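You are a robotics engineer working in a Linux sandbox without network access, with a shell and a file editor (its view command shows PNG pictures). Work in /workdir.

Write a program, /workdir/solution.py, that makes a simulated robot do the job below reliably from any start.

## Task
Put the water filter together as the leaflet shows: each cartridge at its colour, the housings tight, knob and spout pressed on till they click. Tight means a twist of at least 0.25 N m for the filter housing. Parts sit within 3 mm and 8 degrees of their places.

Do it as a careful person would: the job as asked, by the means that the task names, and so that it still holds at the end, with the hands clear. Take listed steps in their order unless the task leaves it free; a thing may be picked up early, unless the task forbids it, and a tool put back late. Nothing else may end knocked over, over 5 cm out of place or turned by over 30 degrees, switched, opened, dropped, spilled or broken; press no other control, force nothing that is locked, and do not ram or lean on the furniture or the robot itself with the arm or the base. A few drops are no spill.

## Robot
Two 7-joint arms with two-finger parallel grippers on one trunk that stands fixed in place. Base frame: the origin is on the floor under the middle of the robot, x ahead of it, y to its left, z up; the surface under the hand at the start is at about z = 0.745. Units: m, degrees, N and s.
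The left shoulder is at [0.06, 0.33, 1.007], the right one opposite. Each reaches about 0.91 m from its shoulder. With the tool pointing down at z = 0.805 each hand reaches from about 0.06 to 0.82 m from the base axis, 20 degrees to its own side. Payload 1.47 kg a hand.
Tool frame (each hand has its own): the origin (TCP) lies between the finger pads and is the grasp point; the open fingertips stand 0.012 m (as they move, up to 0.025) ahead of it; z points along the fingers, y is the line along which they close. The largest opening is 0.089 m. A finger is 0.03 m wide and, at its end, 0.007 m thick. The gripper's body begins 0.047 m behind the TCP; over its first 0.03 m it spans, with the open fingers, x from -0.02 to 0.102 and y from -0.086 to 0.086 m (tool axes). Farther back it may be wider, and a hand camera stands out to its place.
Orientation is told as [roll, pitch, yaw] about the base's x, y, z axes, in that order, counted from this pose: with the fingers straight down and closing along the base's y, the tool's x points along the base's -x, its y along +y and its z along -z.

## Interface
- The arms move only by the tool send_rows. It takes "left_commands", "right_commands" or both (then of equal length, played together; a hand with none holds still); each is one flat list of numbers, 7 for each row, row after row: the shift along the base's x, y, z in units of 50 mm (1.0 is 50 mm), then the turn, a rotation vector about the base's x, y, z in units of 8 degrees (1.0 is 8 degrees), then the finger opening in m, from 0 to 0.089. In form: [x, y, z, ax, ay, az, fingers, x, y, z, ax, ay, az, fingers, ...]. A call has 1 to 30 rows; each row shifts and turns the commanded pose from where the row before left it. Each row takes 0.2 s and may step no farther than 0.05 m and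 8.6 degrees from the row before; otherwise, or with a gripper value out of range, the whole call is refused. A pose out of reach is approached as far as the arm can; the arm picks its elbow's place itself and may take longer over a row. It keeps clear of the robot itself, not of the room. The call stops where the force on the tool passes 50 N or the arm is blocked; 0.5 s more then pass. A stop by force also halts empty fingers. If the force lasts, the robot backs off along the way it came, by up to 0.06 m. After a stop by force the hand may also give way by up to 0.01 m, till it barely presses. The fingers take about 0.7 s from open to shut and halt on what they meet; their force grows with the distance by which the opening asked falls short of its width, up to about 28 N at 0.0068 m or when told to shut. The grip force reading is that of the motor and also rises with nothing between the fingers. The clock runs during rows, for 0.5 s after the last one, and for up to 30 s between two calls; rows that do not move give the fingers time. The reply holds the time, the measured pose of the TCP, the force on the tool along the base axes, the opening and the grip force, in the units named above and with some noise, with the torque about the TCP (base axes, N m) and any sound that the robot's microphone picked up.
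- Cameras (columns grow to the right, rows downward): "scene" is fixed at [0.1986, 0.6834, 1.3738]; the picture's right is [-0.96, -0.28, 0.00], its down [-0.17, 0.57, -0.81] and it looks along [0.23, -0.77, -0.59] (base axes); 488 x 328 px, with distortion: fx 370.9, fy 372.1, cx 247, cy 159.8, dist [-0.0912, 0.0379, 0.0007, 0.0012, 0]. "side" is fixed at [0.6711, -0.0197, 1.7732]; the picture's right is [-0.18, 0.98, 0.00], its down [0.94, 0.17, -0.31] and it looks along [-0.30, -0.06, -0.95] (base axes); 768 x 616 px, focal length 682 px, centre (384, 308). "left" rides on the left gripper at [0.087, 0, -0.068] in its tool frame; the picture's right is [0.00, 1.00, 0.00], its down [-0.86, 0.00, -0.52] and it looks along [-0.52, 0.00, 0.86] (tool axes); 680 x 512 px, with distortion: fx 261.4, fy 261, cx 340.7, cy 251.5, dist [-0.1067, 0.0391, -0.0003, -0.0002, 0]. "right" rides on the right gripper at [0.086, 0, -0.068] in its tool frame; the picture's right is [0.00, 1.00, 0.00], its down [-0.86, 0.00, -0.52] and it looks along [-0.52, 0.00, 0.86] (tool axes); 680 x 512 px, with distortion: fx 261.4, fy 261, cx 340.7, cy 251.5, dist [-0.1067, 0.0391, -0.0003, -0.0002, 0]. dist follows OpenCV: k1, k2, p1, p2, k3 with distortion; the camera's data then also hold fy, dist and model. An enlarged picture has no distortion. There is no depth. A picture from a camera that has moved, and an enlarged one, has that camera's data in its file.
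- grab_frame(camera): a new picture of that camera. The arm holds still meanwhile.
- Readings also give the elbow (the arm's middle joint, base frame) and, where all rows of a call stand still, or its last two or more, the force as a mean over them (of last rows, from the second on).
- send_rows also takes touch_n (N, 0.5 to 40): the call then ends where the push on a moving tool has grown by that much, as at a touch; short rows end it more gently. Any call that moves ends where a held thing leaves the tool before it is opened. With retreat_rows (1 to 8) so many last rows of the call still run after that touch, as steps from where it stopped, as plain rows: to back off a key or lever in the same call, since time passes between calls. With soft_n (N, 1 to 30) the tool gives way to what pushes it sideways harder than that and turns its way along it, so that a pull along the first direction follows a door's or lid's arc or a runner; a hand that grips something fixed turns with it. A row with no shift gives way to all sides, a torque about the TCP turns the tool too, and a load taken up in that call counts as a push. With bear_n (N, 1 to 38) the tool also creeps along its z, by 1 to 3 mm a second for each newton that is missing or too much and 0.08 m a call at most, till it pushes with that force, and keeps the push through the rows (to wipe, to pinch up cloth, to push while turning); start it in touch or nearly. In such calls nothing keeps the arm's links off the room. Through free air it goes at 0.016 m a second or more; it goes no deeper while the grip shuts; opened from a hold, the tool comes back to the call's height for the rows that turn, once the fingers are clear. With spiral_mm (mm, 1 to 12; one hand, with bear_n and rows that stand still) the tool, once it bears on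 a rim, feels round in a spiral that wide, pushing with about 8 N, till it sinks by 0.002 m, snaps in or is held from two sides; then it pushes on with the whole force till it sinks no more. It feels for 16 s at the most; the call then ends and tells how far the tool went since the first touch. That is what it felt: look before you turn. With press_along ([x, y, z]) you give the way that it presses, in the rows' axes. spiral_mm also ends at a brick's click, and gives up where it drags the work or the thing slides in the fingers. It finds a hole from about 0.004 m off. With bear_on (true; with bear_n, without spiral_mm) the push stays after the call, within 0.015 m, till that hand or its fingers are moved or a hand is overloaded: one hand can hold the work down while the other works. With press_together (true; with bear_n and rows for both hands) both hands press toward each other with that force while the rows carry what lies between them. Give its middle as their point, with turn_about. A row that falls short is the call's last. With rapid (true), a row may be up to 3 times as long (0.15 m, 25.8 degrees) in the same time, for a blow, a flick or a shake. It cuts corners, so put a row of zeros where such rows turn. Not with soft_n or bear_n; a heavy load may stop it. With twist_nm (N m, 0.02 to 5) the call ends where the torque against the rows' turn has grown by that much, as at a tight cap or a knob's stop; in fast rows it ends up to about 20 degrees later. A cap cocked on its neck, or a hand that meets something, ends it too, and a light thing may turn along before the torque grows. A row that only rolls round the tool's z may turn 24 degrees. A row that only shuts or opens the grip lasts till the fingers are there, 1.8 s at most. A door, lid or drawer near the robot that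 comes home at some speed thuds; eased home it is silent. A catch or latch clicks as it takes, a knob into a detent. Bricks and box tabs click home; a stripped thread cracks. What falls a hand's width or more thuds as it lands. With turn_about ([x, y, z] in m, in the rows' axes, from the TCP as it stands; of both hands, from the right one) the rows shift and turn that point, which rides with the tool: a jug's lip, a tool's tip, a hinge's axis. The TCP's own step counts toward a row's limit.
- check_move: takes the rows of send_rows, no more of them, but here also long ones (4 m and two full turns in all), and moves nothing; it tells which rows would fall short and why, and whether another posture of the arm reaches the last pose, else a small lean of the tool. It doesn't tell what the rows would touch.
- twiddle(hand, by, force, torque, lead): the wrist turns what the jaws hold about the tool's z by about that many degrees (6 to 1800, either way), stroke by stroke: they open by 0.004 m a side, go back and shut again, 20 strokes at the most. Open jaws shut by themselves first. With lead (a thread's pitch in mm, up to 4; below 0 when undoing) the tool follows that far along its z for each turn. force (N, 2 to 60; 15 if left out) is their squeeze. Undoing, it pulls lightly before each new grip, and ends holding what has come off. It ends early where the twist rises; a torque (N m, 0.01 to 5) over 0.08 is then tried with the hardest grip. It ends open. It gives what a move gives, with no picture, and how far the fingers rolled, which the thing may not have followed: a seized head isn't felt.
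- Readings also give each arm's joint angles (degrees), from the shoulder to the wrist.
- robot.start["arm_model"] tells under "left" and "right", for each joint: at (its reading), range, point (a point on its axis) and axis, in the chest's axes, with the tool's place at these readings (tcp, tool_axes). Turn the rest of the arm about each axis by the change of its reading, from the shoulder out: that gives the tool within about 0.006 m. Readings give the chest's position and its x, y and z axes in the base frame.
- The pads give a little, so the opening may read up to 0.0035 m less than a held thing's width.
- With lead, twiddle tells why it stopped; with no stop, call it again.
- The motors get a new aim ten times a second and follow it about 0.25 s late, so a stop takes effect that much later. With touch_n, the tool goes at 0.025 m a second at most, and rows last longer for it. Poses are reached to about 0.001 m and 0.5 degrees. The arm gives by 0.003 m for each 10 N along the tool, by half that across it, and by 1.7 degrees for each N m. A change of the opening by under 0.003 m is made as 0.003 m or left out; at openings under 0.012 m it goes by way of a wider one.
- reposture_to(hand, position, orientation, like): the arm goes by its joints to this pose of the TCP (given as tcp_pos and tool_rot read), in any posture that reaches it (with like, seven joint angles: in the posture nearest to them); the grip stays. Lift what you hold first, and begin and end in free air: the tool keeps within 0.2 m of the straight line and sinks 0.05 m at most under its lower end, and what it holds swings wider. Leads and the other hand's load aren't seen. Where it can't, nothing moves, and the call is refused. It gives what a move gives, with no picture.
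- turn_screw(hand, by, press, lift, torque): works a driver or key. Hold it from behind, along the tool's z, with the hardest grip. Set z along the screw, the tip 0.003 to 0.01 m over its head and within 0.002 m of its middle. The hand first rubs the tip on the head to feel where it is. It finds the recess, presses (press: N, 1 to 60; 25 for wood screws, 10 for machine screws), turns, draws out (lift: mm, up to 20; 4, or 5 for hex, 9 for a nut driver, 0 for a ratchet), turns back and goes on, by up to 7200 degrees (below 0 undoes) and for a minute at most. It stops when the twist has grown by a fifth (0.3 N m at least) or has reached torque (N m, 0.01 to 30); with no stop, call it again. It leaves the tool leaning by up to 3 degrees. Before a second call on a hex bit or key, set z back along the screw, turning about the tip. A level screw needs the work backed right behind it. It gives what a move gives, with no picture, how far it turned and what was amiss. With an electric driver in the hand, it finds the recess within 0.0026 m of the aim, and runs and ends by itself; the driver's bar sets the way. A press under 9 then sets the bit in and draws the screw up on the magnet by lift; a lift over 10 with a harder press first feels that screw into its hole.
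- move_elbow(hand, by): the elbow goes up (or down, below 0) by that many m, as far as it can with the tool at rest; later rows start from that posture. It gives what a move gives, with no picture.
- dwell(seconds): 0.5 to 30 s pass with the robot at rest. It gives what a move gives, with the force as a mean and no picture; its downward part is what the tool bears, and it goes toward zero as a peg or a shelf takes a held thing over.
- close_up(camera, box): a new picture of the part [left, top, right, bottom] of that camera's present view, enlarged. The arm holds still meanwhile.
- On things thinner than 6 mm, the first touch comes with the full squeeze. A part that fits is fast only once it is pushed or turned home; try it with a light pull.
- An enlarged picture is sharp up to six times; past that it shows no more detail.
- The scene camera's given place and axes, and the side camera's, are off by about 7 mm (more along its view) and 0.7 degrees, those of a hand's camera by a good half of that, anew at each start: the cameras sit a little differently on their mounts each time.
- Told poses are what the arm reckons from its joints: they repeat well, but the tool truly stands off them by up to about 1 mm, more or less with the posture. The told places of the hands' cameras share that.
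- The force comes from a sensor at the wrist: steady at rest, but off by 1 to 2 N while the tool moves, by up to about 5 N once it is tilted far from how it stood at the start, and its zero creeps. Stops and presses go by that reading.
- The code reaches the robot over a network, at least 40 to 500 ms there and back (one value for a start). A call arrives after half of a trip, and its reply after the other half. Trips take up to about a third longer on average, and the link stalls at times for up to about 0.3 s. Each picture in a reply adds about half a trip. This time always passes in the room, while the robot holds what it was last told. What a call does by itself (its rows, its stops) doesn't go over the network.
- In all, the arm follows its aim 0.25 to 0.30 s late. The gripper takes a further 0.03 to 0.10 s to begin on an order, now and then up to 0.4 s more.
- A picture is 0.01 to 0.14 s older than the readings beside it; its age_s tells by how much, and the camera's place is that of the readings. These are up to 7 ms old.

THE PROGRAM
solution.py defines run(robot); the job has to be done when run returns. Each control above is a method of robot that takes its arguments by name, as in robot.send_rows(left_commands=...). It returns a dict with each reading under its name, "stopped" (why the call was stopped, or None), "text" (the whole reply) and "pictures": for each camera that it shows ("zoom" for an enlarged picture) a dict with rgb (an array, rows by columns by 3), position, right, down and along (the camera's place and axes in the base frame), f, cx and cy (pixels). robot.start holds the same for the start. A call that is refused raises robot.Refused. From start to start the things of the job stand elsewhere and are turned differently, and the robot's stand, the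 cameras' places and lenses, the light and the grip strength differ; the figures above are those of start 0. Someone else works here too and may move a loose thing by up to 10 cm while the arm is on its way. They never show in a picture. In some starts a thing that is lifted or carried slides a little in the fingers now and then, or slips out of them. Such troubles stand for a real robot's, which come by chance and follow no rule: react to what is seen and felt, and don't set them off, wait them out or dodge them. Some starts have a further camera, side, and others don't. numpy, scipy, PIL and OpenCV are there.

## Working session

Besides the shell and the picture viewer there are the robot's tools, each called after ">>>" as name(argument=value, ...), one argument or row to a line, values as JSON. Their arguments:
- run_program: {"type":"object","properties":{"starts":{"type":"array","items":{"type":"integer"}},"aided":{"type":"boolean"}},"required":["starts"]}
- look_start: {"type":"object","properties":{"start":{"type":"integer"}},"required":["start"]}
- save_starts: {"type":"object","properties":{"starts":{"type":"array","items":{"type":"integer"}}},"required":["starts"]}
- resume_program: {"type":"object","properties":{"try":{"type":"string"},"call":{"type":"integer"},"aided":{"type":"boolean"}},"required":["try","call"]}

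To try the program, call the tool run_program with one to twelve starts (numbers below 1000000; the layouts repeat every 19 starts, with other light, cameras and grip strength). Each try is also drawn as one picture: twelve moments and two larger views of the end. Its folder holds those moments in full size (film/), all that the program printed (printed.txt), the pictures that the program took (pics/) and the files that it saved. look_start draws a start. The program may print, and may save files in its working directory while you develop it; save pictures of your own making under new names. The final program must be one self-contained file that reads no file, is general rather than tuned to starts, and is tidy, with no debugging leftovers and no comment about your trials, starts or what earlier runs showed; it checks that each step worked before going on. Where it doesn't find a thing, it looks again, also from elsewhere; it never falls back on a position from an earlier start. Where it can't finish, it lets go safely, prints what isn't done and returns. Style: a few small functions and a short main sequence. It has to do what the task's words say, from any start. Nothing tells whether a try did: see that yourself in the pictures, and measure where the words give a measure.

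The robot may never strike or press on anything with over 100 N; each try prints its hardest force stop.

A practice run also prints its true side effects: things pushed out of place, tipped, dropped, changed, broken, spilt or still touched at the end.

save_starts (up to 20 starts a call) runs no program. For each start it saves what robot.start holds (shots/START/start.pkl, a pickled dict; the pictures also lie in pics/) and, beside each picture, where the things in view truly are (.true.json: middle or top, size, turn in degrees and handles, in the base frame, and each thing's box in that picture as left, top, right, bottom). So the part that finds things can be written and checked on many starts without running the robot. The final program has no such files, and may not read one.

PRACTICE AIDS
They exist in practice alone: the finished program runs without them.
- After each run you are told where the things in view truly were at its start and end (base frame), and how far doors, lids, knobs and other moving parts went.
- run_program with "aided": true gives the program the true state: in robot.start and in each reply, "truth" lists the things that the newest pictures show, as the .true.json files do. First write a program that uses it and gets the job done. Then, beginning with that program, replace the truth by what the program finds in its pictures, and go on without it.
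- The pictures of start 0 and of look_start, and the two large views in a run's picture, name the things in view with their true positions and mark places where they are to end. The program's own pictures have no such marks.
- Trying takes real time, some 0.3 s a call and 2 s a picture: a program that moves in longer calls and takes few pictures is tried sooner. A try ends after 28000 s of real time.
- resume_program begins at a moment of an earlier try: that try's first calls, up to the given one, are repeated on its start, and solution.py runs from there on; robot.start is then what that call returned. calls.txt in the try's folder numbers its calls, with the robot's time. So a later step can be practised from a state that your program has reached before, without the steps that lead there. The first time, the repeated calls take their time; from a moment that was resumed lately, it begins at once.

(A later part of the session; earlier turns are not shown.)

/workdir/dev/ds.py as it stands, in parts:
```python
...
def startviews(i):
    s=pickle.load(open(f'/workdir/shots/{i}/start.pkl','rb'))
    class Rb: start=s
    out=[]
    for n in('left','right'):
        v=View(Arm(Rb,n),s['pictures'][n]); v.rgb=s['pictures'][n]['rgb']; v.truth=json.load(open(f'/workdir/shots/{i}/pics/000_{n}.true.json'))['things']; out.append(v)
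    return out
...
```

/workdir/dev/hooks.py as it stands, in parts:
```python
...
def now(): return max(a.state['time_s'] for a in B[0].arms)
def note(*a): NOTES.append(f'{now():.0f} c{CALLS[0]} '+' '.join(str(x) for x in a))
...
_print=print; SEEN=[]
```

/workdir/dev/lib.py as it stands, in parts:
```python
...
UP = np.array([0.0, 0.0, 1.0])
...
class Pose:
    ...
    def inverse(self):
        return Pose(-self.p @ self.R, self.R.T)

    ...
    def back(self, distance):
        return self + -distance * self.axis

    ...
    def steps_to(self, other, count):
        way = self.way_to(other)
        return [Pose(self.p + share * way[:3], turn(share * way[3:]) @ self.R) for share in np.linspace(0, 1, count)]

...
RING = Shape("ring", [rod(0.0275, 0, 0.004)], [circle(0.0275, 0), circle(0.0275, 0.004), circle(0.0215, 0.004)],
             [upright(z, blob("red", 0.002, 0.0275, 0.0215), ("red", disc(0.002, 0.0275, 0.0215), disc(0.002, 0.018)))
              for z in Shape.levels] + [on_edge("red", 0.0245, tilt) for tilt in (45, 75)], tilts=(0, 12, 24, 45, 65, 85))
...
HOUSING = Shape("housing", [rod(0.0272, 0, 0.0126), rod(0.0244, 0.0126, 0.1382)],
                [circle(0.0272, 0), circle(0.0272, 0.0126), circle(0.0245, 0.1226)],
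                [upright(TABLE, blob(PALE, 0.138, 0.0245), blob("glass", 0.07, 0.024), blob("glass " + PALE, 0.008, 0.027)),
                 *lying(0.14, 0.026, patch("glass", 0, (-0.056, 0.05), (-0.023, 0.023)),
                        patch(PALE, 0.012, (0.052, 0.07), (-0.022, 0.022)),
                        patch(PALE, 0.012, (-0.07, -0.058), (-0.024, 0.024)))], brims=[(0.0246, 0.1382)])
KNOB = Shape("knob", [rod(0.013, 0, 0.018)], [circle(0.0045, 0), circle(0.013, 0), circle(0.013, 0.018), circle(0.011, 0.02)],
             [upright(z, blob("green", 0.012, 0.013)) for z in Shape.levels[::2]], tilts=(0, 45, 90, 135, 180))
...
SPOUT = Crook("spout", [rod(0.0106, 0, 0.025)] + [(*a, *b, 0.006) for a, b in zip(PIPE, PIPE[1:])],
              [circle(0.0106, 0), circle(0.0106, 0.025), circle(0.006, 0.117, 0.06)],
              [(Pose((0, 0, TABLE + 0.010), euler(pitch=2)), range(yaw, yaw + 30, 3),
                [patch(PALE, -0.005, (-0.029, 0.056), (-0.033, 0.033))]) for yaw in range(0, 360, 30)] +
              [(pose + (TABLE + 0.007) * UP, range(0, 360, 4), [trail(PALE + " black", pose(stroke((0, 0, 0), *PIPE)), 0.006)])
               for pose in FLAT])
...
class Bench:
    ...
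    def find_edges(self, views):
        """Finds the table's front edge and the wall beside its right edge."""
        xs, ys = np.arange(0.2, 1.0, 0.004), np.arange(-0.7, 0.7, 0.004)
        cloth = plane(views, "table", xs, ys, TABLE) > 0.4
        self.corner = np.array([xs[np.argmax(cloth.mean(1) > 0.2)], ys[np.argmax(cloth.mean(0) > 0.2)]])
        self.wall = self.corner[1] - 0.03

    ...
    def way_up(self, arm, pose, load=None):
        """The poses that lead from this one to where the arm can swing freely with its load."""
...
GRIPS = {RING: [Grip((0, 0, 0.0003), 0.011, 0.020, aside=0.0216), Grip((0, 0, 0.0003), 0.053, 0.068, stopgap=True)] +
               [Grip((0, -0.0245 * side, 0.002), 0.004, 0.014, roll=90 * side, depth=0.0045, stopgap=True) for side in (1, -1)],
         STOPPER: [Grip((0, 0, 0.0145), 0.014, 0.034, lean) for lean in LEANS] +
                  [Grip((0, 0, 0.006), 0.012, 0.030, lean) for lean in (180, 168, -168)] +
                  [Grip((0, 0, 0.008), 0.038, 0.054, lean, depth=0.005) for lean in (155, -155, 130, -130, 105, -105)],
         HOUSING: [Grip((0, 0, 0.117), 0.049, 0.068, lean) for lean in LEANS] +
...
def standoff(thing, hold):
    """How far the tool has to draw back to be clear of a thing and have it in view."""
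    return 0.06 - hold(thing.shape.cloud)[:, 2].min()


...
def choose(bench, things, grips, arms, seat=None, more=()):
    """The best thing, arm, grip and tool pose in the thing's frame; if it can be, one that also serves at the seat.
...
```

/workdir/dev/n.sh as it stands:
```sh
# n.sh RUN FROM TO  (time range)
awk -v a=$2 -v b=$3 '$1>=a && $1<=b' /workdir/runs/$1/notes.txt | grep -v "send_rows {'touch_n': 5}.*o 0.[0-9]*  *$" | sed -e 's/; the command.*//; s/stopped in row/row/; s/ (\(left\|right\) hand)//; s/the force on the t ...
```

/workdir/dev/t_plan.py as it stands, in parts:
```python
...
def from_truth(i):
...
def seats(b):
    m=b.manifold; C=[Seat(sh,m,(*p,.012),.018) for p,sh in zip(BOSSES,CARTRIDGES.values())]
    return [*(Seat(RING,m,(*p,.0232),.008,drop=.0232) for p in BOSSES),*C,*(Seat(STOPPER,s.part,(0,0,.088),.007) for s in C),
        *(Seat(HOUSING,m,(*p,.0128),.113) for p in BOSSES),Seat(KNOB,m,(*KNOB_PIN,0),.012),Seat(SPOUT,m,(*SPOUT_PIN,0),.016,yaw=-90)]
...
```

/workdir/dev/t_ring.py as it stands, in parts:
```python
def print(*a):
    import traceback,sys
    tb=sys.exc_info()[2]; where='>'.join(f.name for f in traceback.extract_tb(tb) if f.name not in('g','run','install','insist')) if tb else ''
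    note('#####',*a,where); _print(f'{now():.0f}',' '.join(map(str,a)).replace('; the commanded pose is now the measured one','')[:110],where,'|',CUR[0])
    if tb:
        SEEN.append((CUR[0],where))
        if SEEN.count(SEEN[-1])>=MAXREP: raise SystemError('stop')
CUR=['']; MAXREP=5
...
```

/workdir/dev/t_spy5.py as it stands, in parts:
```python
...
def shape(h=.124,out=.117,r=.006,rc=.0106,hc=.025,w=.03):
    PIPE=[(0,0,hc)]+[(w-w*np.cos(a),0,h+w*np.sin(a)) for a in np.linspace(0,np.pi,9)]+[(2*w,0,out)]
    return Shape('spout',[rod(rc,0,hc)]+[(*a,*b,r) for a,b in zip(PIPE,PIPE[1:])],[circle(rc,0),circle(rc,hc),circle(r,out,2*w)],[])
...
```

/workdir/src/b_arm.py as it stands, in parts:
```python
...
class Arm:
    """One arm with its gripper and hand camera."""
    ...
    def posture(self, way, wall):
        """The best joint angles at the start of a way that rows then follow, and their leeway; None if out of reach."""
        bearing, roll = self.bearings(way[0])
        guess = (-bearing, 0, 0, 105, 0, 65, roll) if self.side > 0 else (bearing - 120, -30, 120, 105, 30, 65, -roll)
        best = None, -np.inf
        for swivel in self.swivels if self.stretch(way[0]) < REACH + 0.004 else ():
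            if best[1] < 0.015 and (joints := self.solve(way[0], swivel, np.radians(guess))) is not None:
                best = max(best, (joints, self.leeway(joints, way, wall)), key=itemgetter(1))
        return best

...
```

```bash
cd /workdir; sed -i 's/if best\[1\] < 0.015 and/if best[1] < 0.04 and/' src/b_arm.py; cat >> dev/hooks.py <<'E'
_swing=Arm.swing
def swing(self,pose,last=None,stages=1):
    if self.side<0 and last is not None and stages==1:
        d=self.posture([pose],-1)[0]
        if d is None or np.abs(d-last).max()>0.02: note('SWIVEL',pose.p.round(3),np.degrees(last).round()); _print('SWIVEL',f'{now():.0f}',pose.p.round(3),CUR[0])
    return _swing(self,pose,last,stages)
Arm.swing=swing
E
sh mk.sh t_main; cd dev; cat > t_sw2.py <<'E'
import sys,t_plan,time
from ds import *
for i in map(int,sys.argv[1:]):
    b=t_plan.from_truth(i); b.find_edges(startviews(i)); o=f'{i}: {b.wall:.3f}'
    for s in t_plan.seats(b):
        C=[t for t in b.loose if t.shape is s.shape]
        if not C: b.fitted.append(s.part); continue
        if s.shape in (HOUSING,KNOB,SPOUT,RING):
            t,a,g,G=choose(b,C,GRIPS[s.shape],b.arms,s)
            if a.side<0:
                pose=t.pose@G; so=pose.back(standoff(t,G.inverse())); way=b.way_up(a,so)[::-1]
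                j,l=a.posture(way+so.steps_to(pose,8),b.wall)
                a.swivels,sw=a.swivels[:1],a.swivels; l0=a.posture(way+so.steps_to(pose,8),b.wall)[1]; a.swivels=sw
                o+=f' {s.shape.name[:2]}{l*1000:.0f}'+(f'({l0*1000:.0f})' if l0!=l else '')
        else: t=C[0]
        b.loose.remove(t); s.part.pose=s.pose+-s.drop*UP; b.fitted.append(s.part)
    print(o,flush=True)
E
(OMP_NUM_THREADS=1 python t_sw2.py $(seq 0 9) > /tmp/p_a.txt 2>&1 &) ; OMP_NUM_THREADS=1 timeout 570 python t_sw2.py $(seq 10 18); sleep 20; cat /tmp/p_a.txt
```

```text
10: -0.526 ri133 ho111 ho171 ho151 kn124 sp196
11: -0.518 ri238 ri210 ri190 ho168 ho86 ho171 kn186 sp141
12: -0.526 ri204 ri184 ri236 ho187 ho175 ho126 kn182 sp189
13: -0.422 ri119 ri81 ho53 ho56 ho82 kn72 sp111
14: -0.418 ri85 ri61 ho41 ho66 ho86 sp124
15: -0.430 ho59 ho61 kn109 sp85
16: -0.574 ri260 ri245 ho231 ho212 ho178 kn238 sp210
17: -0.566 ri186 ri171 ri210 ho194 ho167 ho165 kn161 sp233
18: -0.418 ri112 ho92 ho70 ho73 kn100 sp84
0: -0.526 ri168 ri134 ri123 ho179 ho189 ho76 kn131 sp200
1: -0.422 ri168 ho91 ho52 ho54 kn101 sp88
2: -0.422 ri127 ho89 ho50 ho52 kn104 sp101
3: -0.422 ri120 ho88 ho50(21) ho53 sp115
4: -0.478 ri192 ri166 ho118 ho134 ho103 kn151 sp119
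5: -0.586 ri261 ri236 ri224 ho247 ho126 ho230 kn215 sp245
6: -0.474 ri146 ri116 ho144 ho74 ho177(3) kn150 sp154
7: -0.422 ri116 ho63 ho82 kn91 sp114
```

>>> run_program(
  starts=[97,103,98,101],
)

```text
start 97: the program ran to its end; ended at 1212 s after 511 calls; force stops 0; side effects: none; picture: runs/066_start97/film.png
truly, at the start (base frame, m): seal ring middle [0.438, 0.182, 0.758], turned 12.0 degrees; sediment cartridge middle [0.726, 0.267, 0.792], turned 109.0 degrees; cartridge stopper middle [0.747, 0.142, 0.757], turned 113.0 degrees; seal ring middle [0.456, 0.097, 0.758], turned 12.0 degrees; carbon cartridge middle [0.572, 0.34, 0.792], turned 105.0 degrees; cartridge stopper middle [0.423, 0.341, 0.757], turned 7.0 degrees; seal ring middle [0.474, 0.012, 0.758], turned 12.0 degrees; ceramic cartridge middle [0.594, 0.249, 0.792], turned -42.0 degrees; cartridge stopper middle [0.614, 0.45, 0.757], turned -140.0 degrees; filter housing middle [0.686, -0.196, 0.771], turned 177.0 degrees; filter housing middle [0.686, -0.364, 0.771], turned -71.0 degrees; filter housing middle [0.542, -0.247, 0.771], turned -179.0 degrees; swan spout middle [0.753, 0.028, 0.835], turned -52.0 degrees; tap knob middle [0.494, -0.112, 0.755], turned 51.0 degrees; seal rest middle [0.456, 0.097, 0.75], turned -78.0 degrees; ribbed roller middle [0.455, 0.51, 0.765], turned -90.0 degrees
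truly, at the end (base frame, m): seal ring middle [0.575, 0.17, 0.777], turned -26.0 degrees; sediment cartridge middle [0.726, 0.267, 0.792], turned 109.0 degrees; cartridge stopper middle [0.747, 0.142, 0.757], turned 113.0 degrees; seal ring middle [0.575, 0.084, 0.777], turned 9.0 degrees; carbon cartridge middle [0.572, 0.34, 0.792], turned 105.0 degrees; cartridge stopper middle [0.423, 0.341, 0.757], turned 7.0 degrees; seal ring middle [0.49, -0.011, 0.753], turned 42.0 degrees; ceramic cartridge middle [0.594, 0.249, 0.792], turned -42.0 degrees; cartridge stopper middle [0.614, 0.45, 0.757], turned -140.0 degrees; filter housing middle [0.686, -0.196, 0.771], turned 177.0 degrees; filter housing middle [0.686, -0.364, 0.771], turned -71.0 degrees; filter housing middle [0.542, -0.247, 0.771], turned -179.0 degrees; swan spout middle [0.753, 0.028, 0.835], turned -52.0 degrees; tap knob middle [0.494, -0.112, 0.755], turned 51.0 degrees; seal rest middle [0.452, 0.092, 0.75], turned -79.0 degrees; spout stand middle [0.744, 0.04, 0.759], turned -52.0 degrees
SWIVEL 33 [ 0.28  -0.242  1.12 ] 
SWIVEL 101 [ 0.28  -0.238  1.12 ] 
226 Trouble with the ring: stopped in row 2 (left hand): the held thing left the tool put>carry>go | ring+0.00
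SWIVEL 258 [ 0.28  -0.238  1.12 ] ring+0.00
432 Trouble with the ring: stopped in row 2 (right hand): the held thing left the tool put>carry>go | ring-0.09
SWIVEL 463 [ 0.28  -0.238  1.12 ] ring-0.09
558 Trouble with the ring: the arm met something on the way in take>pick_up>seize>close_in | ring-0.09
SWIVEL 590 [ 0.28  -0.238  1.12 ] ring-0.09
SWIVEL 646 [ 0.28  -0.238  1.12 ] ring-0.09
692 Trouble with the ring: the fingers did not close on it take>pick_up>seize | ring-0.09
SWIVEL 723 [ 0.28  -0.238  1.12 ] ring-0.09
819 Trouble with the ring: the arm met something on the way in take>pick_up>seize>close_in | ring-0.09
SWIVEL 850 [ 0.28  -0.238  1.12 ] ring-0.09
SWIVEL 910 [ 0.28  -0.238  1.12 ] ring-0.09
951 Trouble with the ring: the arm met something on the way in take>pick_up>seize>close_in | ring-0.09
SWIVEL 982 [ 0.28  -0.238  1.12 ] ring-0.09
SWIVEL 1036 [ 0.28  -0.238  1.12 ] ring-0.09
1081 Trouble with the ring: the fingers did not close on it take>pick_up>seize | ring-0.09
SWIVEL 1111 [ 0.28  -0.238  1.12 ] ring-0.09
1209 Trouble with the ring: the arm met something on the way in take>pick_up>seize>close_in | ring-0.09
1209 Not done: the ring and all that comes after it  | ring-0.09

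start 103: the program ran to its end; ended at 2012 s after 757 calls; force stops 1, the hardest at 50 N; side effects: none; picture: runs/066_start103/film.png
truly, at the start (base frame, m): seal ring middle [0.406, 0.135, 0.758], turned -5.0 degrees; sediment cartridge middle [0.666, 0.225, 0.792], turned 140.0 degrees; cartridge stopper middle [0.634, 0.155, 0.757], turned -107.0 degrees; seal ring middle [0.398, 0.049, 0.758], turned -5.0 degrees; carbon cartridge middle [0.554, 0.319, 0.792], turned -155.0 degrees; cartridge stopper middle [0.467, 0.268, 0.757], turned -94.0 degrees; seal ring middle [0.389, -0.038, 0.758], turned -5.0 degrees; ceramic cartridge middle [0.374, 0.264, 0.792], turned 18.0 degrees; cartridge stopper middle [0.617, 0.328, 0.757], turned -97.0 degrees; filter housing middle [0.687, -0.292, 0.771], turned 0.0 degrees; filter housing middle [0.555, -0.333, 0.771], turned 78.0 degrees; filter housing middle [0.501, -0.206, 0.771], turned -89.0 degrees; swan spout middle [0.636, -0.025, 0.835], turned -101.0 degrees; tap knob middle [0.395, -0.133, 0.755], turned -122.0 degrees; seal rest middle [0.398, 0.049, 0.75], turned -95.0 degrees; spout stand middle [0.639, -0.01, 0.759], turned -101.0 degrees
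truly, at the end (base frame, m): seal ring middle [0.525, -0.05, 0.777], turned -27.0 degrees; sediment cartridge middle [0.525, 0.12, 0.834], turned 130.0 degrees; cartridge stopper middle [0.525, -0.05, 0.886], turned -30.0 degrees; seal ring middle [0.525, 0.12, 0.777], turned 0.0 degrees; carbon cartridge middle [0.525, 0.035, 0.834], turned 42.0 degrees; cartridge stopper middle [0.526, 0.035, 0.887], turned -114.0 degrees; seal ring middle [0.525, 0.035, 0.777], turned -12.0 degrees; ceramic cartridge middle [0.525, -0.05, 0.834], turned -12.0 degrees; cartridge stopper middle [0.525, 0.12, 0.887], turned -118.0 degrees; filter housing middle [0.525, 0.035, 0.85], turned 155.0 degrees; filter housing middle [0.525, 0.12, 0.85], turned -177.0 degrees; filter housing middle [0.525, -0.05, 0.85], turned 178.0 degrees; swan spout middle [0.549, -0.156, 0.854], turned -89.0 degrees; tap knob middle [0.499, -0.128, 0.785], turned -124.0 degrees; spout stand middle [0.638, -0.01, 0.759], turned -101.0 degrees; ribbed roller middle [0.405, 0.46, 0.765], turned -90.0 degrees
461 Trouble with the carbon cartridge: stopped in row 4 (left hand): the held thing left the tool put>carry>go | carb+0.00
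588 Trouble with the carbon cartridge: the arm met something on the way in take>pick_up>seize>close_in | carb+0.00

start 98: the program ran to its end; ended at 1469 s after 676 calls; force stops 0; side effects: none; picture: runs/066_start98/film.png
truly, at the start (base frame, m): seal ring middle [0.477, 0.168, 0.758], turned 6.0 degrees; sediment cartridge middle [0.718, 0.194, 0.792], turned -158.0 degrees; cartridge stopper middle [0.653, 0.174, 0.757], turned -144.0 degrees; seal ring middle [0.486, 0.081, 0.758], turned 6.0 degrees; carbon cartridge middle [0.577, 0.323, 0.792], turned 8.0 degrees; cartridge stopper middle [0.643, 0.385, 0.757], turned -175.0 degrees; seal ring middle [0.495, -0.005, 0.758], turned 6.0 degrees; ceramic cartridge middle [0.697, 0.261, 0.792], turned 114.0 degrees; cartridge stopper middle [0.761, 0.096, 0.757], turned -70.0 degrees; filter housing middle [0.71, -0.192, 0.771], turned -108.0 degrees; filter housing middle [0.723, -0.291, 0.771], turned -86.0 degrees; filter housing middle [0.523, -0.26, 0.771], turned 151.0 degrees; swan spout middle [0.678, -0.044, 0.835], turned -81.0 degrees; tap knob middle [0.466, -0.089, 0.755], turned 60.0 degrees; brown studded roller middle [0.465, 0.585, 0.76], turned -90.0 degrees; red studded roller middle [0.47, 0.66, 0.76], turned -90.0 degrees
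truly, at the end (base frame, m): seal ring middle [0.575, 0.171, 0.777], turned -10.0 degrees; sediment cartridge middle [0.575, 0.17, 0.834], turned -138.0 degrees; cartridge stopper middle [0.576, 0.0, 0.887], turned -154.0 degrees; seal ring middle [0.574, 0.085, 0.777], turned 34.0 degrees; carbon cartridge middle [0.575, 0.085, 0.834], turned -21.0 degrees; cartridge stopper middle [0.575, 0.17, 0.887], turned 156.0 degrees; seal ring middle [0.575, 0.0, 0.777], turned -56.0 degrees; ceramic cartridge middle [0.575, 0.0, 0.834], turned 74.0 degrees; cartridge stopper middle [0.575, 0.085, 0.887], turned -81.0 degrees; filter housing middle [0.575, 0.085, 0.85], turned 137.0 degrees; filter housing middle [0.575, 0.0, 0.85], turned 139.0 degrees; filter housing middle [0.575, 0.17, 0.85], turned -175.0 degrees; swan spout middle [0.599, -0.106, 0.854], turned -90.0 degrees; tap knob middle [0.549, -0.078, 0.785], turned 40.0 degrees; spout stand middle [0.676, -0.029, 0.759], turned -81.0 degrees; seal rest middle [0.487, 0.081, 0.75], turned -84.0 degrees
SWIVEL 31 [ 0.28  -0.238  1.12 ] 
SWIVEL 119 [ 0.28  -0.238  1.12 ] ring+0.09
SWIVEL 284 [ 0.28  -0.238  1.12 ] sedi+0.09
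SWIVEL 684 [ 0.28  -0.238  1.12 ] hous+0.09
SWIVEL 912 [ 0.28  -0.238  1.12 ] hous+0.00
SWIVEL 1083 [ 0.693 -0.248  1.058] hous-0.09
SWIVEL 1140 [ 0.28  -0.238  1.12 ] hous-0.09
SWIVEL 1313 [ 0.28  -0.238  1.12 ] knob-0.16

start 101: the program ran to its end; ended at 1503 s after 626 calls; force stops 0; side effects: none; picture: runs/066_start101/film.png
truly, at the start (base frame, m): seal ring middle [0.389, 0.089, 0.758], turned -2.0 degrees; sediment cartridge middle [0.67, 0.104, 0.792], turned 178.0 degrees; cartridge stopper middle [0.389, 0.269, 0.757], turned -85.0 degrees; seal ring middle [0.386, 0.002, 0.758], turned -2.0 degrees; carbon cartridge middle [0.622, 0.207, 0.792], turned -94.0 degrees; cartridge stopper middle [0.541, 0.347, 0.757], turned 72.0 degrees; seal ring middle [0.383, -0.085, 0.758], turned -2.0 degrees; ceramic cartridge middle [0.523, 0.241, 0.792], turned -120.0 degrees; cartridge stopper middle [0.424, 0.203, 0.757], turned -93.0 degrees; filter housing middle [0.696, -0.31, 0.771], turned -25.0 degrees; filter housing middle [0.433, -0.335, 0.771], turned 119.0 degrees; filter housing middle [0.571, -0.263, 0.815], turned 24.0 degrees; swan spout middle [0.606, -0.099, 0.835], turned -90.0 degrees; tap knob middle [0.461, -0.154, 0.755], turned -104.0 degrees; seal rest middle [0.386, 0.002, 0.75], turned -92.0 degrees; spout stand middle [0.607, -0.084, 0.759], turned -90.0 degrees
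truly, at the end (base frame, m): seal ring middle [0.525, 0.12, 0.777], turned 9.0 degrees; sediment cartridge middle [0.525, 0.12, 0.834], turned 177.0 degrees; cartridge stopper middle [0.525, 0.12, 0.887], turned -96.0 degrees; seal ring middle [0.525, 0.035, 0.777], turned -5.0 degrees; carbon cartridge middle [0.525, 0.035, 0.834], turned -114.0 degrees; cartridge stopper middle [0.525, 0.035, 0.887], turned 43.0 degrees; seal ring middle [0.524, -0.05, 0.777], turned -11.0 degrees; ceramic cartridge middle [0.525, -0.05, 0.834], turned -170.0 degrees; cartridge stopper middle [0.526, -0.05, 0.888], turned -123.0 degrees; filter housing middle [0.525, -0.05, 0.85], turned 150.0 degrees; filter housing middle [0.525, 0.035, 0.85], turned 157.0 degrees; filter housing middle [0.525, 0.12, 0.85], turned 51.0 degrees; swan spout middle [0.549, -0.156, 0.854], turned -89.0 degrees; tap knob middle [0.499, -0.128, 0.785], turned 149.0 degrees; spout stand middle [0.606, -0.083, 0.759], turned -90.0 degrees; seal rest middle [0.387, 0.002, 0.75], turned -92.0 degrees
SWIVEL 836 [ 0.426 -0.3    1.058] hous+0.00
```

```bash
cd /workdir; ls runs/066_start97; sh dev/n.sh 066_start97 380 1215 200 | head -120
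```

```text
calls.txt
film
film.png
log.pkl
more.pkl
notes.txt
pics
printed.txt
solution.py
track.pkl
384 c168 seize 0.0115 [-0.0008 0.0216 0.0257]
384 c168 low_way [0.446 0.107 0.852] [0.554 0.09 0.852] turn 28 elbow [ 0.101 -0.0849 1.17 ]
391 c170 carry [-0.5 0.4 -0.9] elbow [ 0.1771 -0.1018 1.1579] F [-0.8 0.3 0.4] j [-108.1 -52.6 130.4 75.1 40. 69.7 -59.6]
391 c171 fit line_up v34 ring 0.84 d [ 0.1 0.7 -0.1] r [ 2.1 -0.8 -0.1] at [0.5748 0.0871 0.8253] tilt 3
391 c171 fit line_up v34 manifold 0.90 d [-0.2 -0.4 0. ] r [ 0. 0. -0.] at [0.5748 0.0855 0.775 ] tilt 0
399 c176 r {'touch_n': 3} [0.5542 0.0906 0.8243] F [-0.6 0.4 0.2] o 0.0112 
402 c179 fit check_seated v35 ring 0.90 d [-0.1 -1.3 0. ] r [0. 0. 0.] at [0.5749 0.0847 0.775 ] tilt 0
402 c179 put 
402 c179 ===== ring-0.09
402 c179 choose ring [0.475 0.011 0.758] right tilt 0 roll -2 cpu 0.4
420 c184 fit find_again v36 ring 0.85 d [1.6 0.4 0. ] r [ 0. 0. -0.2] at [0.4766 0.0111 0.7562] tilt 0
429 c191 seize 0.0112 [-0.0001 0.0215 0.0255]
429 c191 low_way [0.463 0.028 0.852] [0.564 0.019 0.852] turn 9 elbow [ 0.0961 -0.096 1.188 ]
432 c193 r {'touch_n': 10} [0.4957 0.0258 0.8515] F [-0.4 0.5 0.5] o 0.0 row 2: the held thing left the tool
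432 c193 ##### Trouble with the ring: row 2: the held thing left the tool
436 c195 ===== ring-0.09
463 c215 SWIVEL [ 0.28 -0.238 1.12 ] [ -27. -54. 25. 127. 20. 103. -117.]
492 c225 fit examine v43 spout 0.75 d [-0. -0.7 -0.6] r [-0.1 0. 0. ] at [0.736 0.0512 0.7548] tilt 2
520 c235 fit examine v45 ring 0.81 d [ 0.1 1.6 -5.3] r [ 6.5 13.1 -1. ] at [ 0.497 -0.0076 0.7507] tilt 15
520 c235 stock v37 [('sto', 0.424, 0.341, 0.757, 0), ('sto', 0.748, 0.144, 0.757, 0), ('sto', 0.615, 0.451, 0.757, 0), ('hou', 0.544, -0.247, 0.771, 89), ('hou', 0.688, -0.197, 0.771, 89), ('hou', 0.6
520 c235 choose ring [ 0.497 -0.008 0.754] right tilt 15 roll 26 cpu 3.0
550 c239 fit find_again v47 ring 0.79 d [ 0. -0.2 0. ] r [-0. -0. -0.9] at [ 0.497 -0.0077 0.752 ] tilt 15
558 c245 ##### Trouble with the ring: the arm met something on the way in take>pick_up>seize>close_in
561 c246 ===== ring-0.09
590 c266 SWIVEL [ 0.28 -0.238 1.12 ] [ -27. -54. 25. 127. 20. 103. -117.]
616 c276 fit examine v54 spout 0.70 d [ 0.3 0.3 -0.7] r [0.1 0.1 0.1] at [0.7363 0.0515 0.7547] tilt 2
646 c286 fit examine v56 ring 0.83 d [-0.3 0.2 -0.5] r [ -8. 3.9 -34.1] at [ 0.4967 -0.0076 0.7514] tilt 14
646 c286 stock v48 [('sto', 0.424, 0.342, 0.757, 0), ('sto', 0.748, 0.143, 0.757, 0), ('sto', 0.615, 0.449, 0.757, 0), ('hou', 0.543, -0.247, 0.771, 89), ('hou', 0.687, -0.196, 0.771, 89), ('hou', 0.6
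646 c286 choose ring [ 0.497 -0.008 0.754] left tilt 14 roll 90 cpu 3.2
646 c286 SWIVEL [ 0.28 -0.238 1.12 ] [ -27. -54. 25. 127. 20. 103. -117.]
682 c292 fit find_again v58 ring 0.84 d [ 1.4 -0.8 0. ] r [-0. 0. -0.1] at [ 0.4981 -0.0083 0.7518] tilt 14
691 c299 l {} [0.4883 0.0014 0.7826] F [0.5 0. 1.8] o 0.0 row 1: the held thing left the tool
692 c300 ##### Trouble with the ring: the fingers did not close on it take>pick_up>seize
696 c301 ===== ring-0.09
723 c321 SWIVEL [ 0.28 -0.238 1.12 ] [ -27. -54. 25. 127. 20. 103. -117.]
752 c331 fit examine v65 spout 0.75 d [-0.6 -0.4 -0.4] r [-0.1 -0.1 0.1] at [0.7357 0.0511 0.755 ] tilt 2
780 c341 fit examine v67 ring 0.84 d [-6.5 5.4 -1.1] r [ -0.2 -4.2 -35.3] at [ 0.4916 -0.0029 0.7507] tilt 12
780 c341 stock v59 [('sto', 0.425, 0.341, 0.757, 0), ('sto', 0.749, 0.144, 0.757, 0), ('sto', 0.615, 0.451, 0.757, 0), ('hou', 0.543, -0.247, 0.771, 89), ('hou', 0.688, -0.197, 0.771, 89), ('hou', 0.6
780 c341 choose ring [ 0.492 -0.003 0.753] right tilt 12 roll -17 cpu 2.9
811 c345 fit find_again v69 ring 0.74 d [-0.6 -0.9 0. ] r [-0. -0. 7.] at [ 0.4911 -0.0038 0.7505] tilt 12
819 c351 r {'touch_n': 5} [0.4847 0.0101 0.7841] F [-0.9 0.3 0.5] o 0.0199 row 4: TOUCH
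819 c351 ##### Trouble with the ring: the arm met something on the way in take>pick_up>seize>close_in
822 c352 ===== ring-0.09
850 c372 SWIVEL [ 0.28 -0.238 1.12 ] [ -27. -54. 25. 127. 20. 103. -117.]
879 c382 fit examine v76 spout 0.74 d [ 0.7 -0.1 -1.3] r [ 0.1 0. -0.1] at [0.7364 0.051 0.7541] tilt 2
910 c392 fit examine v78 ring 0.80 d [1.5 0.9 0.3] r [ -1.7 6.6 -42.3] at [ 0.4926 -0.0029 0.7508] tilt 12
910 c392 stock v70 [('sto', 0.424, 0.342, 0.757, 0), ('sto', 0.615, 0.452, 0.757, 0), ('sto', 0.749, 0.143, 0.757, 0), ('hou', 0.544, -0.247, 0.771, 89), ('hou', 0.688, -0.196, 0.771, 89), ('hou', 0.6
910 c392 choose ring [ 0.493 -0.003 0.753] left tilt 12 roll 31 cpu 2.7
910 c392 SWIVEL [ 0.28 -0.238 1.12 ] [ -27. -54. 25. 127. 20. 103. -117.]
943 c398 fit find_again v80 ring 0.75 d [-0.1 -1. 0. ] r [-0. -0. 4.] at [ 0.4925 -0.0039 0.7506] tilt 12
951 c404 ##### Trouble with the ring: the arm met something on the way in take>pick_up>seize>close_in
954 c405 ===== ring-0.09
982 c425 SWIVEL [ 0.28 -0.238 1.12 ] [ -27. -54. 25. 127. 20. 103. -117.]
1009 c435 fit examine v87 spout 0.75 d [-0.4 0.5 -0.3] r [ 0.1 -0. 0.1] at [0.736 0.0515 0.7551] tilt 2
1036 c445 fit examine v89 ring 0.81 d [-0. 1.4 -0.4] r [ -1.6 7.4 -40.1] at [ 0.4925 -0.0026 0.7502] tilt 12
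1036 c445 stock v81 [('sto', 0.425, 0.342, 0.757, 0), ('sto', 0.749, 0.144, 0.757, 0), ('sto', 0.615, 0.45, 0.757, 0), ('hou', 0.688, -0.362, 0.771, 89), ('hou', 0.543, -0.247, 0.771, 89), ('hou', 0.6
1036 c445 choose ring [ 0.493 -0.003 0.753] left tilt 12 roll 24 cpu 2.7
1036 c445 SWIVEL [ 0.28 -0.238 1.12 ] [ -27. -54. 25. 127. 20. 103. -117.]
1070 c451 fit find_again v91 ring 0.75 d [-0.1 -1.2 0. ] r [0. 0. 7.7] at [ 0.4923 -0.0038 0.7506] tilt 12
1079 c458 l {} [0.4976 0.0125 0.7823] F [1.4 0.2 6.4] o 0.0 
1081 c459 ##### Trouble with the ring: the fingers did not close on it take>pick_up>seize
1084 c460 ===== ring-0.09
1111 c480 SWIVEL [ 0.28 -0.238 1.12 ] [ -27. -54. 25. 127. 20. 103. -117.]
1138 c490 fit examine v98 spout 0.74 d [-0.1 -0.3 -0.7] r [-0.1 -0. -0. ] at [0.7359 0.0512 0.7548] tilt 2
1170 c500 fit examine v100 ring 0.86 d [-4. -6.9 -0. ] r [ 7.4 -14. 82.5] at [ 0.4883 -0.0107 0.7506] tilt 13
1170 c500 stock v92 [('sto', 0.615, 0.452, 0.757, 0), ('sto', 0.425, 0.341, 0.757, 0), ('sto', 0.748, 0.144, 0.757, 0), ('hou', 0.544, -0.247, 0.771, 89), ('hou', 0.687, -0.197, 0.771, 89), ('hou', 0.
1170 c500 choose ring [ 0.489 -0.011 0.753] right tilt 13 roll -7 cpu 2.9
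1201 c504 fit find_again v102 ring 0.80 d [0.2 0. 0. ] r [-0. -0. -0.4] at [ 0.4885 -0.0106 0.7512] tilt 13
1209 c510 r {'touch_n': 5} [0.4829 0.0026 0.7844] F [-1. 0.6 0.9] o 0.0199 row 4: TOUCH
1209 c510 ##### Trouble with the ring: the arm met something on the way in take>pick_up>seize>close_in
1209 c510 ##### Not done: the ring and all that comes after it 
```

```bash
cd /workdir; grep -n "force" runs/066_start103/notes.txt | grep -v "changed by as much" | cut -c1-260 | head; sh dev/n.sh 066_start103 440 720 200 | head -70; cat dev/show.py
```

```text
198:1169 c476    l send_rows {'touch_n': 3} [0.526  0.1216 0.9272] F [ 0.   0.2 -0.7] o 0.0488 stopped in row 7 (left hand): the force on the tool passed its limit at 50 N (the readings are from after the  
440 c187 fit find_again v32 carbon ca 0.96 d [-1.1 -0.8 0. ] r [ 0. 0. -0.] at [0.5538 0.3181 0.745 ] tilt 0
453 c194 seize 0.0337 [-0.0009 0. 0.0892]
453 c194 low_way [0.554 0.318 0.984] [0.526 0.034 0.984] turn 50 elbow [0.1859 0.3269 1.2759]
461 c196 l {'touch_n': 10} [0.5433 0.2106 0.9841] F [-0.4 0. -0.4] o 0.0 row 4: the held thing left the tool
461 c196 ##### Trouble with the carbon cartridge: row 4: the held thing left the tool
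464 c198 ===== carb+0.00
527 c228 fit examine v39 spout 0.70 d [ 0.4 -0. -0.9] r [ 0. -0.3 0.5] at [0.6433 0.0042 0.7544] tilt 2
555 c236 fit examine v41 carbon ca 0.79 d [-1.7 7.6 -2.5] r [-0.5 2.6 -0.5] at [0.6842 0.1564 0.7595] tilt 90
555 c236 stock v33 [('sto', 0.618, 0.329, 0.757, 0), ('sto', 0.715, 0.185, 0.757, 0), ('sto', 0.467, 0.268, 0.757, 0), ('hou', 0.555, -0.332, 0.771, 89), ('hou', 0.688, -0.291, 0.771, 89), ('hou', 0.5
555 c236 choose carbon cartridge [0.675 0.203 0.762] left tilt 17 roll -64 cpu 2.4
577 c240 fit find_again v43 carbon ca 0.83 d [-1.2 0.3 0. ] r [ 0. -0. 0.] at [0.683 0.1567 0.762 ] tilt 90
588 c246 ##### Trouble with the carbon cartridge: the arm met something on the way in take>pick_up>seize>close_in
592 c247 ===== carb+0.00
654 c277 fit examine v50 spout 0.70 d [-0.3 0.3 -0.9] r [ 0.2 0.2 -0.2] at [0.643 0.0045 0.7544] tilt 2
679 c285 fit examine v52 carbon ca 0.81 d [ 1. -0.4 -3.2] r [-0. 0. -0.1] at [0.684 0.1563 0.7588] tilt 90
679 c285 stock v44 [('sto', 0.467, 0.268, 0.757, 0), ('sto', 0.718, 0.184, 0.757, 0), ('sto', 0.617, 0.329, 0.757, 0), ('hou', 0.555, -0.331, 0.771, 89), ('hou', 0.688, -0.291, 0.771, 89), ('hou', 0.5
679 c285 choose carbon cartridge [0.675 0.203 0.762] left tilt 7 roll -66 cpu 2.6
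701 c289 fit find_again v54 carbon ca 0.87 d [-0.7 0.4 0. ] r [0. 0. 0.] at [0.6832 0.1567 0.7621] tilt 90
713 c296 seize 0.0337 [ 0.0369 -0. 0.0179]
713 c296 choose carbon cartridge [0.42 0.13 1.07] right tilt 45 roll 1 cpu 0.6
# show.py RUN:VIEW ...   draws the views with their fits
from ds import *
import sys
SHP={s.name:s for s in list(KIT)+[MANIFOLD]}
def getview(run,k,cache={}):
    if run not in cache: cache[run]=load(run)
    L=cache[run]; k%=len(L); P=L[k]; im=cv2.imdecode(P['jpg'],-1); P['rgb']=im if im.dtype==np.uint8 else im/256
    a=FA(P['p'],P['R'],P['opening'],P['arm']); a.mount=Pose(*P['mount']); a.doubt=.003
    if k<14: a.mount=Pose(*pickle.load(open(f'/workdir/runs/{run}/more.pkl','rb'))['mounts'][P['arm']])
    v=View(a,P); v.rgb=P['rgb']; v.log=P; v.index=k; return v
if __name__=='__main__':
    ims=[];lab=[];w=500
    for x in sys.argv[1:]:
        if ':' not in x: w=int(x); continue
        run,k=x.split(':'); run=run.replace('_','_start') if 'start' not in run else run; v=getview(run,int(k)); F=v.log['fits'][:4]
        ims.append(draw(v,[Thing(SHP[f[0]],Pose(*f[2])) for f in F])); lab.append(f'{x} t{v.log["t"]:.0f} '+' '.join(f'{f[3]:.2f}' for f in F))
    sheet(ims,cols=min(3,len(ims)),w=w,labels=lab)
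```

```bash
cd /workdir/dev; python show.py 066_97:44 066_97:45 066_97:46 066_97:47 066_97:58 066_97:102 560; sh n.sh 066_start103 1130 1215 300; grep -n "^ *47[5-8]" ../runs/066_start103/calls.txt | cut -c1-400
```

```text
1132 c460 low_way none
1138 c462 carry [-0.1 0.9 0.6] elbow [0.1359 0.2972 1.293 ] F [-0.1 0.1 -0.8] j [22.8 6.1 1.5 94.1 -0.1 79.9 4.8]
1138 c463 fit line_up v73 housing 0.77 d [-1.2 0.5 -0.8] r [0.2 0.5 0. ] at [0.5239 0.1212 0.9206] tilt 0
1138 c463 fit line_up v73 manifold 0.69 d [0.5 1.7 0. ] r [0. 0. 0.1] at [0.5257 0.0368 0.775 ] tilt 0
1144 c468 fit line_up v74 housing 0.75 d [-0. 0. -0.3] r [ 0. -0. -0.] at [0.5252 0.1222 0.9205] tilt 0
1144 c468 fit line_up v74 manifold 0.68 d [0.6 1.5 0. ] r [0. 0. 0.] at [0.5257 0.0366 0.775 ] tilt 0
1157 c473 l {'touch_n': 4} [0.5262 0.1216 1.004 ] F [-0.2 0. -1.1] o 0.0488 
1164 c474 l {'touch_n': 4} [0.5257 0.1217 0.946 ] F [-0.3 0.5 -1.2] o 0.0488 
1167 c475 l {'touch_n': 4} [0.5258 0.122 0.932 ] F [-0.2 0.1 -1.1] o 0.0488 
1169 c476 l {'touch_n': 3} [0.526 0.1216 0.9272] F [ 0. 0.2 -0.7] o 0.0488 row 7: the force on the tool passed its limit at 50 N (the readings are from after the 
1172 c477 l {'touch_n': 4} [0.5256 0.1193 0.9272] F [ 0. 0.3 -1.1] o 0.0488 row 10: TOUCH
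1174 c478 l {'touch_n': 4} [0.5256 0.1193 0.9272] F [-0.3 -0.3 -1. ] o 0.0488 row 4: TOUCH
1174 c478 catch_thread 
1177 c481 fit check_seated v75 housing 0.79 d [ 0.8 -0.9 0. ] r [ 0. 0. -0.2] at [0.5258 0.1192 0.7878] tilt 0
1177 c481 put 
1177 c481 choose housing [0.526 0.119 0.857] left tilt 0 roll 4 cpu 0.0
1187 c486 fit check_seated v76 housing 0.78 d [ 0.9 -0.9 0. ] r [ 0. 0. -0.] at [0.5259 0.1193 0.7878] tilt 0
475:475 1138.2 s close_up
476:476 1139.8 s send_rows
477:477 1141.2 s send_rows
478:478 1142.6 s send_rows
```

View /workdir/view/m1.png

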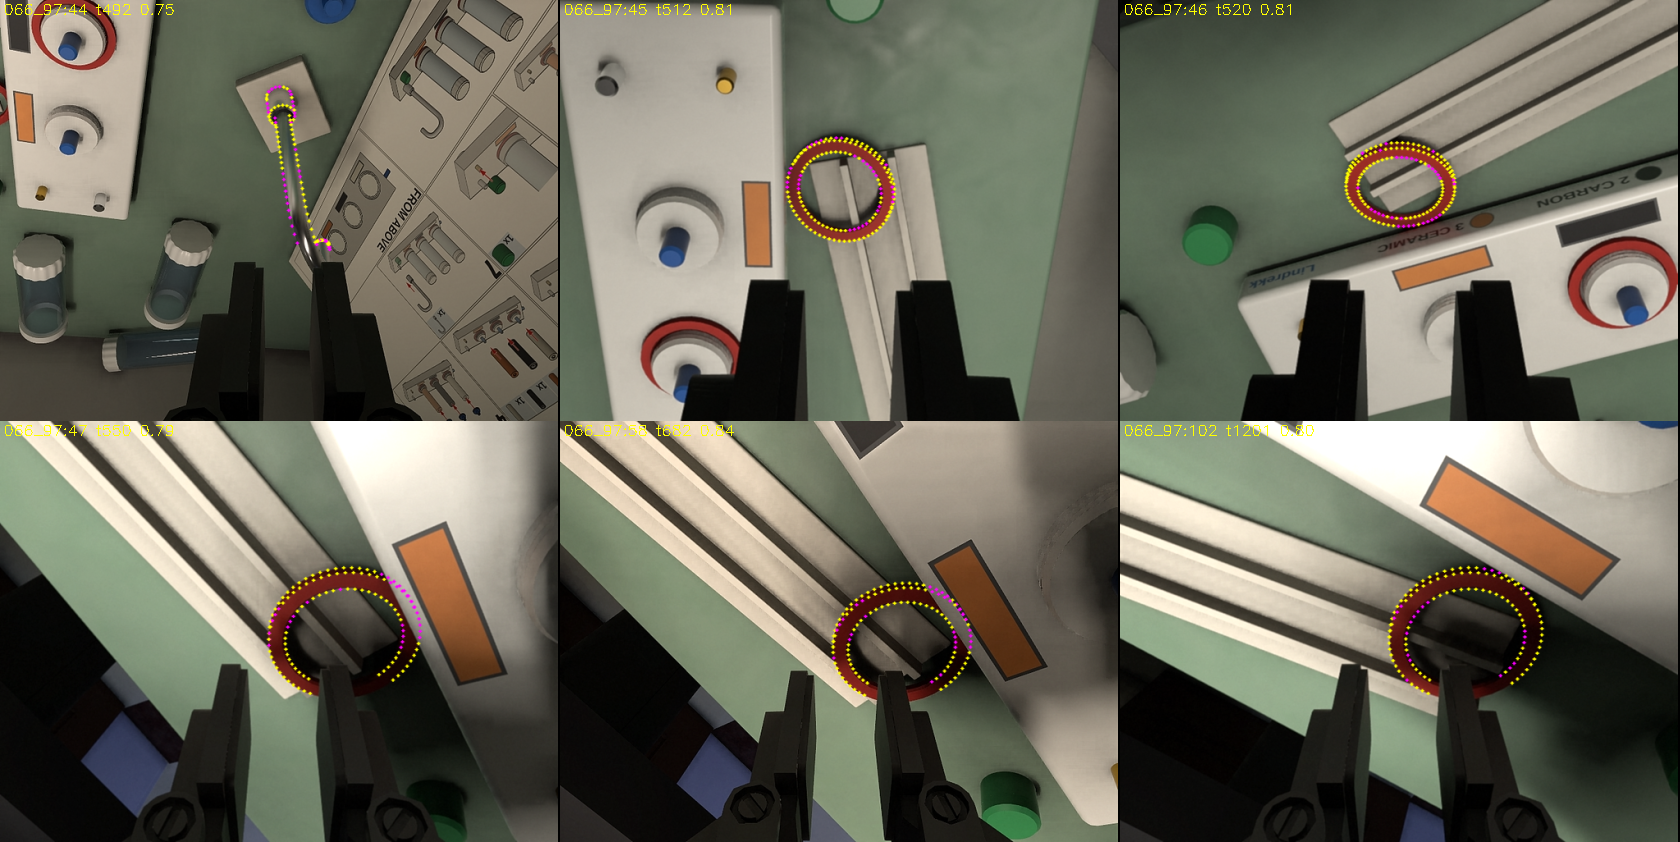

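```bash
cd /workdir; awk '$1>=550 && $1<=560 || $1>=682 && $1<=693 || $1>=943 && $1<=952 || $1>=1070 && $1<=1082' runs/066_start97/notes.txt | cut -c1-220; echo; grep -l "passed its limit" runs/*/notes.txt | wc -l; ls runs/*/notes.txt | wc -l; grep "passed its limit" runs/*/notes.txt | sed -e 's/runs\///; s/\/notes.txt//; s/stopped in row/row/; s/(the readings.*//; s/the force on the tool passed its limit//' | cut -c1-190 | tail -30; cat dev/mkres.py; cat dev/t_ring.py
```

```text
550 c239   fit find_again v47 ring 0.79 d [ 0.  -0.2  0. ] r [-0.  -0.  -0.9] at [ 0.497  -0.0077  0.752 ] tilt 15
556 c244    r send_rows {'touch_n': 5} [4.858e-01 4.000e-04 7.863e-01] F [-0.9  0.3  0.6] o 0.0199  
558 c245    r send_rows {'touch_n': 5} [4.863e-01 3.000e-04 7.845e-01] F [-0.6  0.4  4.1] o 0.0196  
558 c245 ##### Trouble with the ring: the arm met something on the way in take>pick_up>seize>close_in
682 c292   fit find_again v58 ring 0.84 d [ 1.4 -0.8  0. ] r [-0.   0.  -0.1] at [ 0.4981 -0.0083  0.7518] tilt 14
688 c297    l send_rows {'touch_n': 5} [0.4871 0.0009 0.7863] F [ 0.2 -0.2 -0.1] o 0.0199  
690 c298    l send_rows {'touch_n': 5} [4.880e-01 2.000e-04 7.832e-01] F [-0.3 -0.8  2.9] o 0.0196  
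691 c299    l send_rows {} [0.4883 0.0014 0.7826] F [0.5 0.  1.8] o 0.0 stopped in row 1 (left hand): the held thing left the tool; the commanded pose is now the measured one 
692 c300 ##### Trouble with the ring: the fingers did not close on it take>pick_up>seize
943 c398   fit find_again v80 ring 0.75 d [-0.1 -1.   0. ] r [-0. -0.  4.] at [ 0.4925 -0.0039  0.7506] tilt 12
950 c403    l send_rows {'touch_n': 5} [0.4961 0.0111 0.7841] F [ 0.  -0.1 -0.4] o 0.0199  
951 c404    l send_rows {'touch_n': 5} [0.4961 0.011  0.7823] F [ 0.4 -0.1  4.2] o 0.0199  
951 c404 ##### Trouble with the ring: the arm met something on the way in take>pick_up>seize>close_in
1070 c451   fit find_again v91 ring 0.75 d [-0.1 -1.2  0. ] r [0.  0.  7.7] at [ 0.4923 -0.0038  0.7506] tilt 12
1076 c456    l send_rows {'touch_n': 5} [0.4978 0.0113 0.7841] F [ 0.4 -0.4  0. ] o 0.0199  
1078 c457    l send_rows {'touch_n': 5} [0.4971 0.012  0.7822] F [ 0.5 -0.6  4.3] o 0.0199  
1079 c458    l send_rows {} [0.4976 0.0125 0.7823] F [1.4 0.2 6.4] o 0.0  
1081 c459 ##### Trouble with the ring: the fingers did not close on it take>pick_up>seize

3
80
016_start7:1240 c563    l send_rows {} [ 0.5472 -0.0787  0.8224] F [-0.5  0.8  1.1] o 0.0 row 3 (left hand):  at 50 N 
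016_start7:1240 c563 ##### Trouble: row 3 (left hand):  at 50 N 
032_start47:798 c430    l send_rows {} [0.4207 0.3301 0.8719] F [-0.6 -0.5  2.4] o 0.0136 row 12 (left hand):  at 62 N 
032_start47:798 c430 ##### Trouble with the stopper: row 12 (left hand):  at 62 N 
032_start47:805 c434    l send_rows {} [0.4109 0.33   0.8721] F [-0.3  0.   0.6] o 0.0136 row 11 (left hand):  at 79 N 
032_start47:805 c434 ##### Trouble with the stopper: row 11 (left hand):  at 79 N 
032_start47:813 c438    l send_rows {} [0.4199 0.3297 0.8719] F [-0.3 -0.5  4.9] o 0.0136 row 12 (left hand):  at 96 N 
032_start47:813 c438 ##### Trouble with the stopper: row 12 (left hand):  at 96 N 
032_start47:820 c442    l send_rows {} [0.4209 0.3302 0.8718] F [-1.3 -0.5  4.1] o 0.0136 row 12 (left hand):  at 69 N 
032_start47:820 c442 ##### Trouble with the stopper: row 12 (left hand):  at 69 N 
066_start103:1169 c476    l send_rows {'touch_n': 3} [0.526  0.1216 0.9272] F [ 0.   0.2 -0.7] o 0.0488 row 7 (left hand):  at 50 N 
# mkres.py RUN BODY : builds solution.py = lib + hooks + state of RUN + BODY
import sys,pickle,numpy as np,glob
runs=sys.argv[1].split(',')
S={}
for run in runs:
    m=pickle.load(open(f'/workdir/runs/{run}/more.pkl','rb'))
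    S[run]=dict(mounts={k:(v[0].tolist(),v[1].tolist()) for k,v in m['mounts'].items()},manifold=(m['manifold'][0].tolist(),m['manifold'][1].tolist()))
src=''.join(open(f).read() for f in sorted(glob.glob('/workdir/src/*.py')))
open('/workdir/dev/lib.py','w').write(src)
open('/workdir/solution.py','w').write(src+open('/workdir/dev/hooks.py').read()+f'\nSTATE={S[runs[0]]!r}\n'+'''
def restore(robot):
    robot.start['pictures']={n:robot.grab_frame(camera=n)['pictures'][n] for n in('left','right')}
    b=Bench(robot); b.manifold=Thing(MANIFOLD,Pose(*STATE['manifold'])); b.wall=-.42
    for a in b.arms: a.mount=Pose(*STATE['mounts'][a.name]); a.doubt=.003; a.opening=float(a.read('opening'))
    b.clutter=b.manifold.pose(grid((-0.05, 0.05), (-0.195, 0.125), (-0.028, 0), step=0.005))
    return b
'''+open(f'/workdir/dev/{sys.argv[2]}.py').read())
def print(*a):
    import traceback,sys
    tb=sys.exc_info()[2]; where='>'.join(f.name for f in traceback.extract_tb(tb) if f.name not in('g','run','install','insist')) if tb else ''
    note('#####',*a,where); _print(f'{now():.0f}',' '.join(map(str,a)).replace('; the commanded pose is now the measured one','')[:110],where,'|',CUR[0])
    if tb:
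        SEEN.append((CUR[0],where))
        if SEEN.count(SEEN[-1])>=MAXREP: raise SystemError('stop')
CUR=['']; MAXREP=5
_install=install
def install(bench,attempt,seat):
    CUR[0]=f'{seat.shape.name[:4]}{seat.offset.p[1]:+.2f}' if seat.shape is not STOPPER else 'stop-'+seat.base.shape.name[:3]; note('=====',CUR[0]); _install(bench,attempt,seat)
_ts=Bench.take_stock
def ts(self,V,*a):
    _ts(self,V,*a); note('stock',f'v{V[0].index}',[(t.shape.name[:3],*t.middle.round(3).tolist(),int(angle(t.pose.axis,UP))) for t in self.loose])
Bench.take_stock=ts
def run(robot):
    try: _run(robot)
    except SystemError: pass
    finally: dump()
# practice only: go on with the rings from a moment after a drop
def _run(robot):
    b=restore(robot); b.wall=-.55
    seats=[Seat(RING,b.manifold,(*boss,0.0232),0.008,drop=0.0232) for boss in BOSSES]
    for s in seats[:DONE]: s.part.pose=s.pose+-.0232*UP; b.fitted.append(s.part)
    clear_hands(b); b.take_stock(b.survey(1),RING)
    try:
        for s in seats[DONE:DONE+COUNT]: insist(b,'ring',install,s)
    except Trouble as t: _print('Not done',t)
    clear_hands(b)
DONE,COUNT=0,1
```

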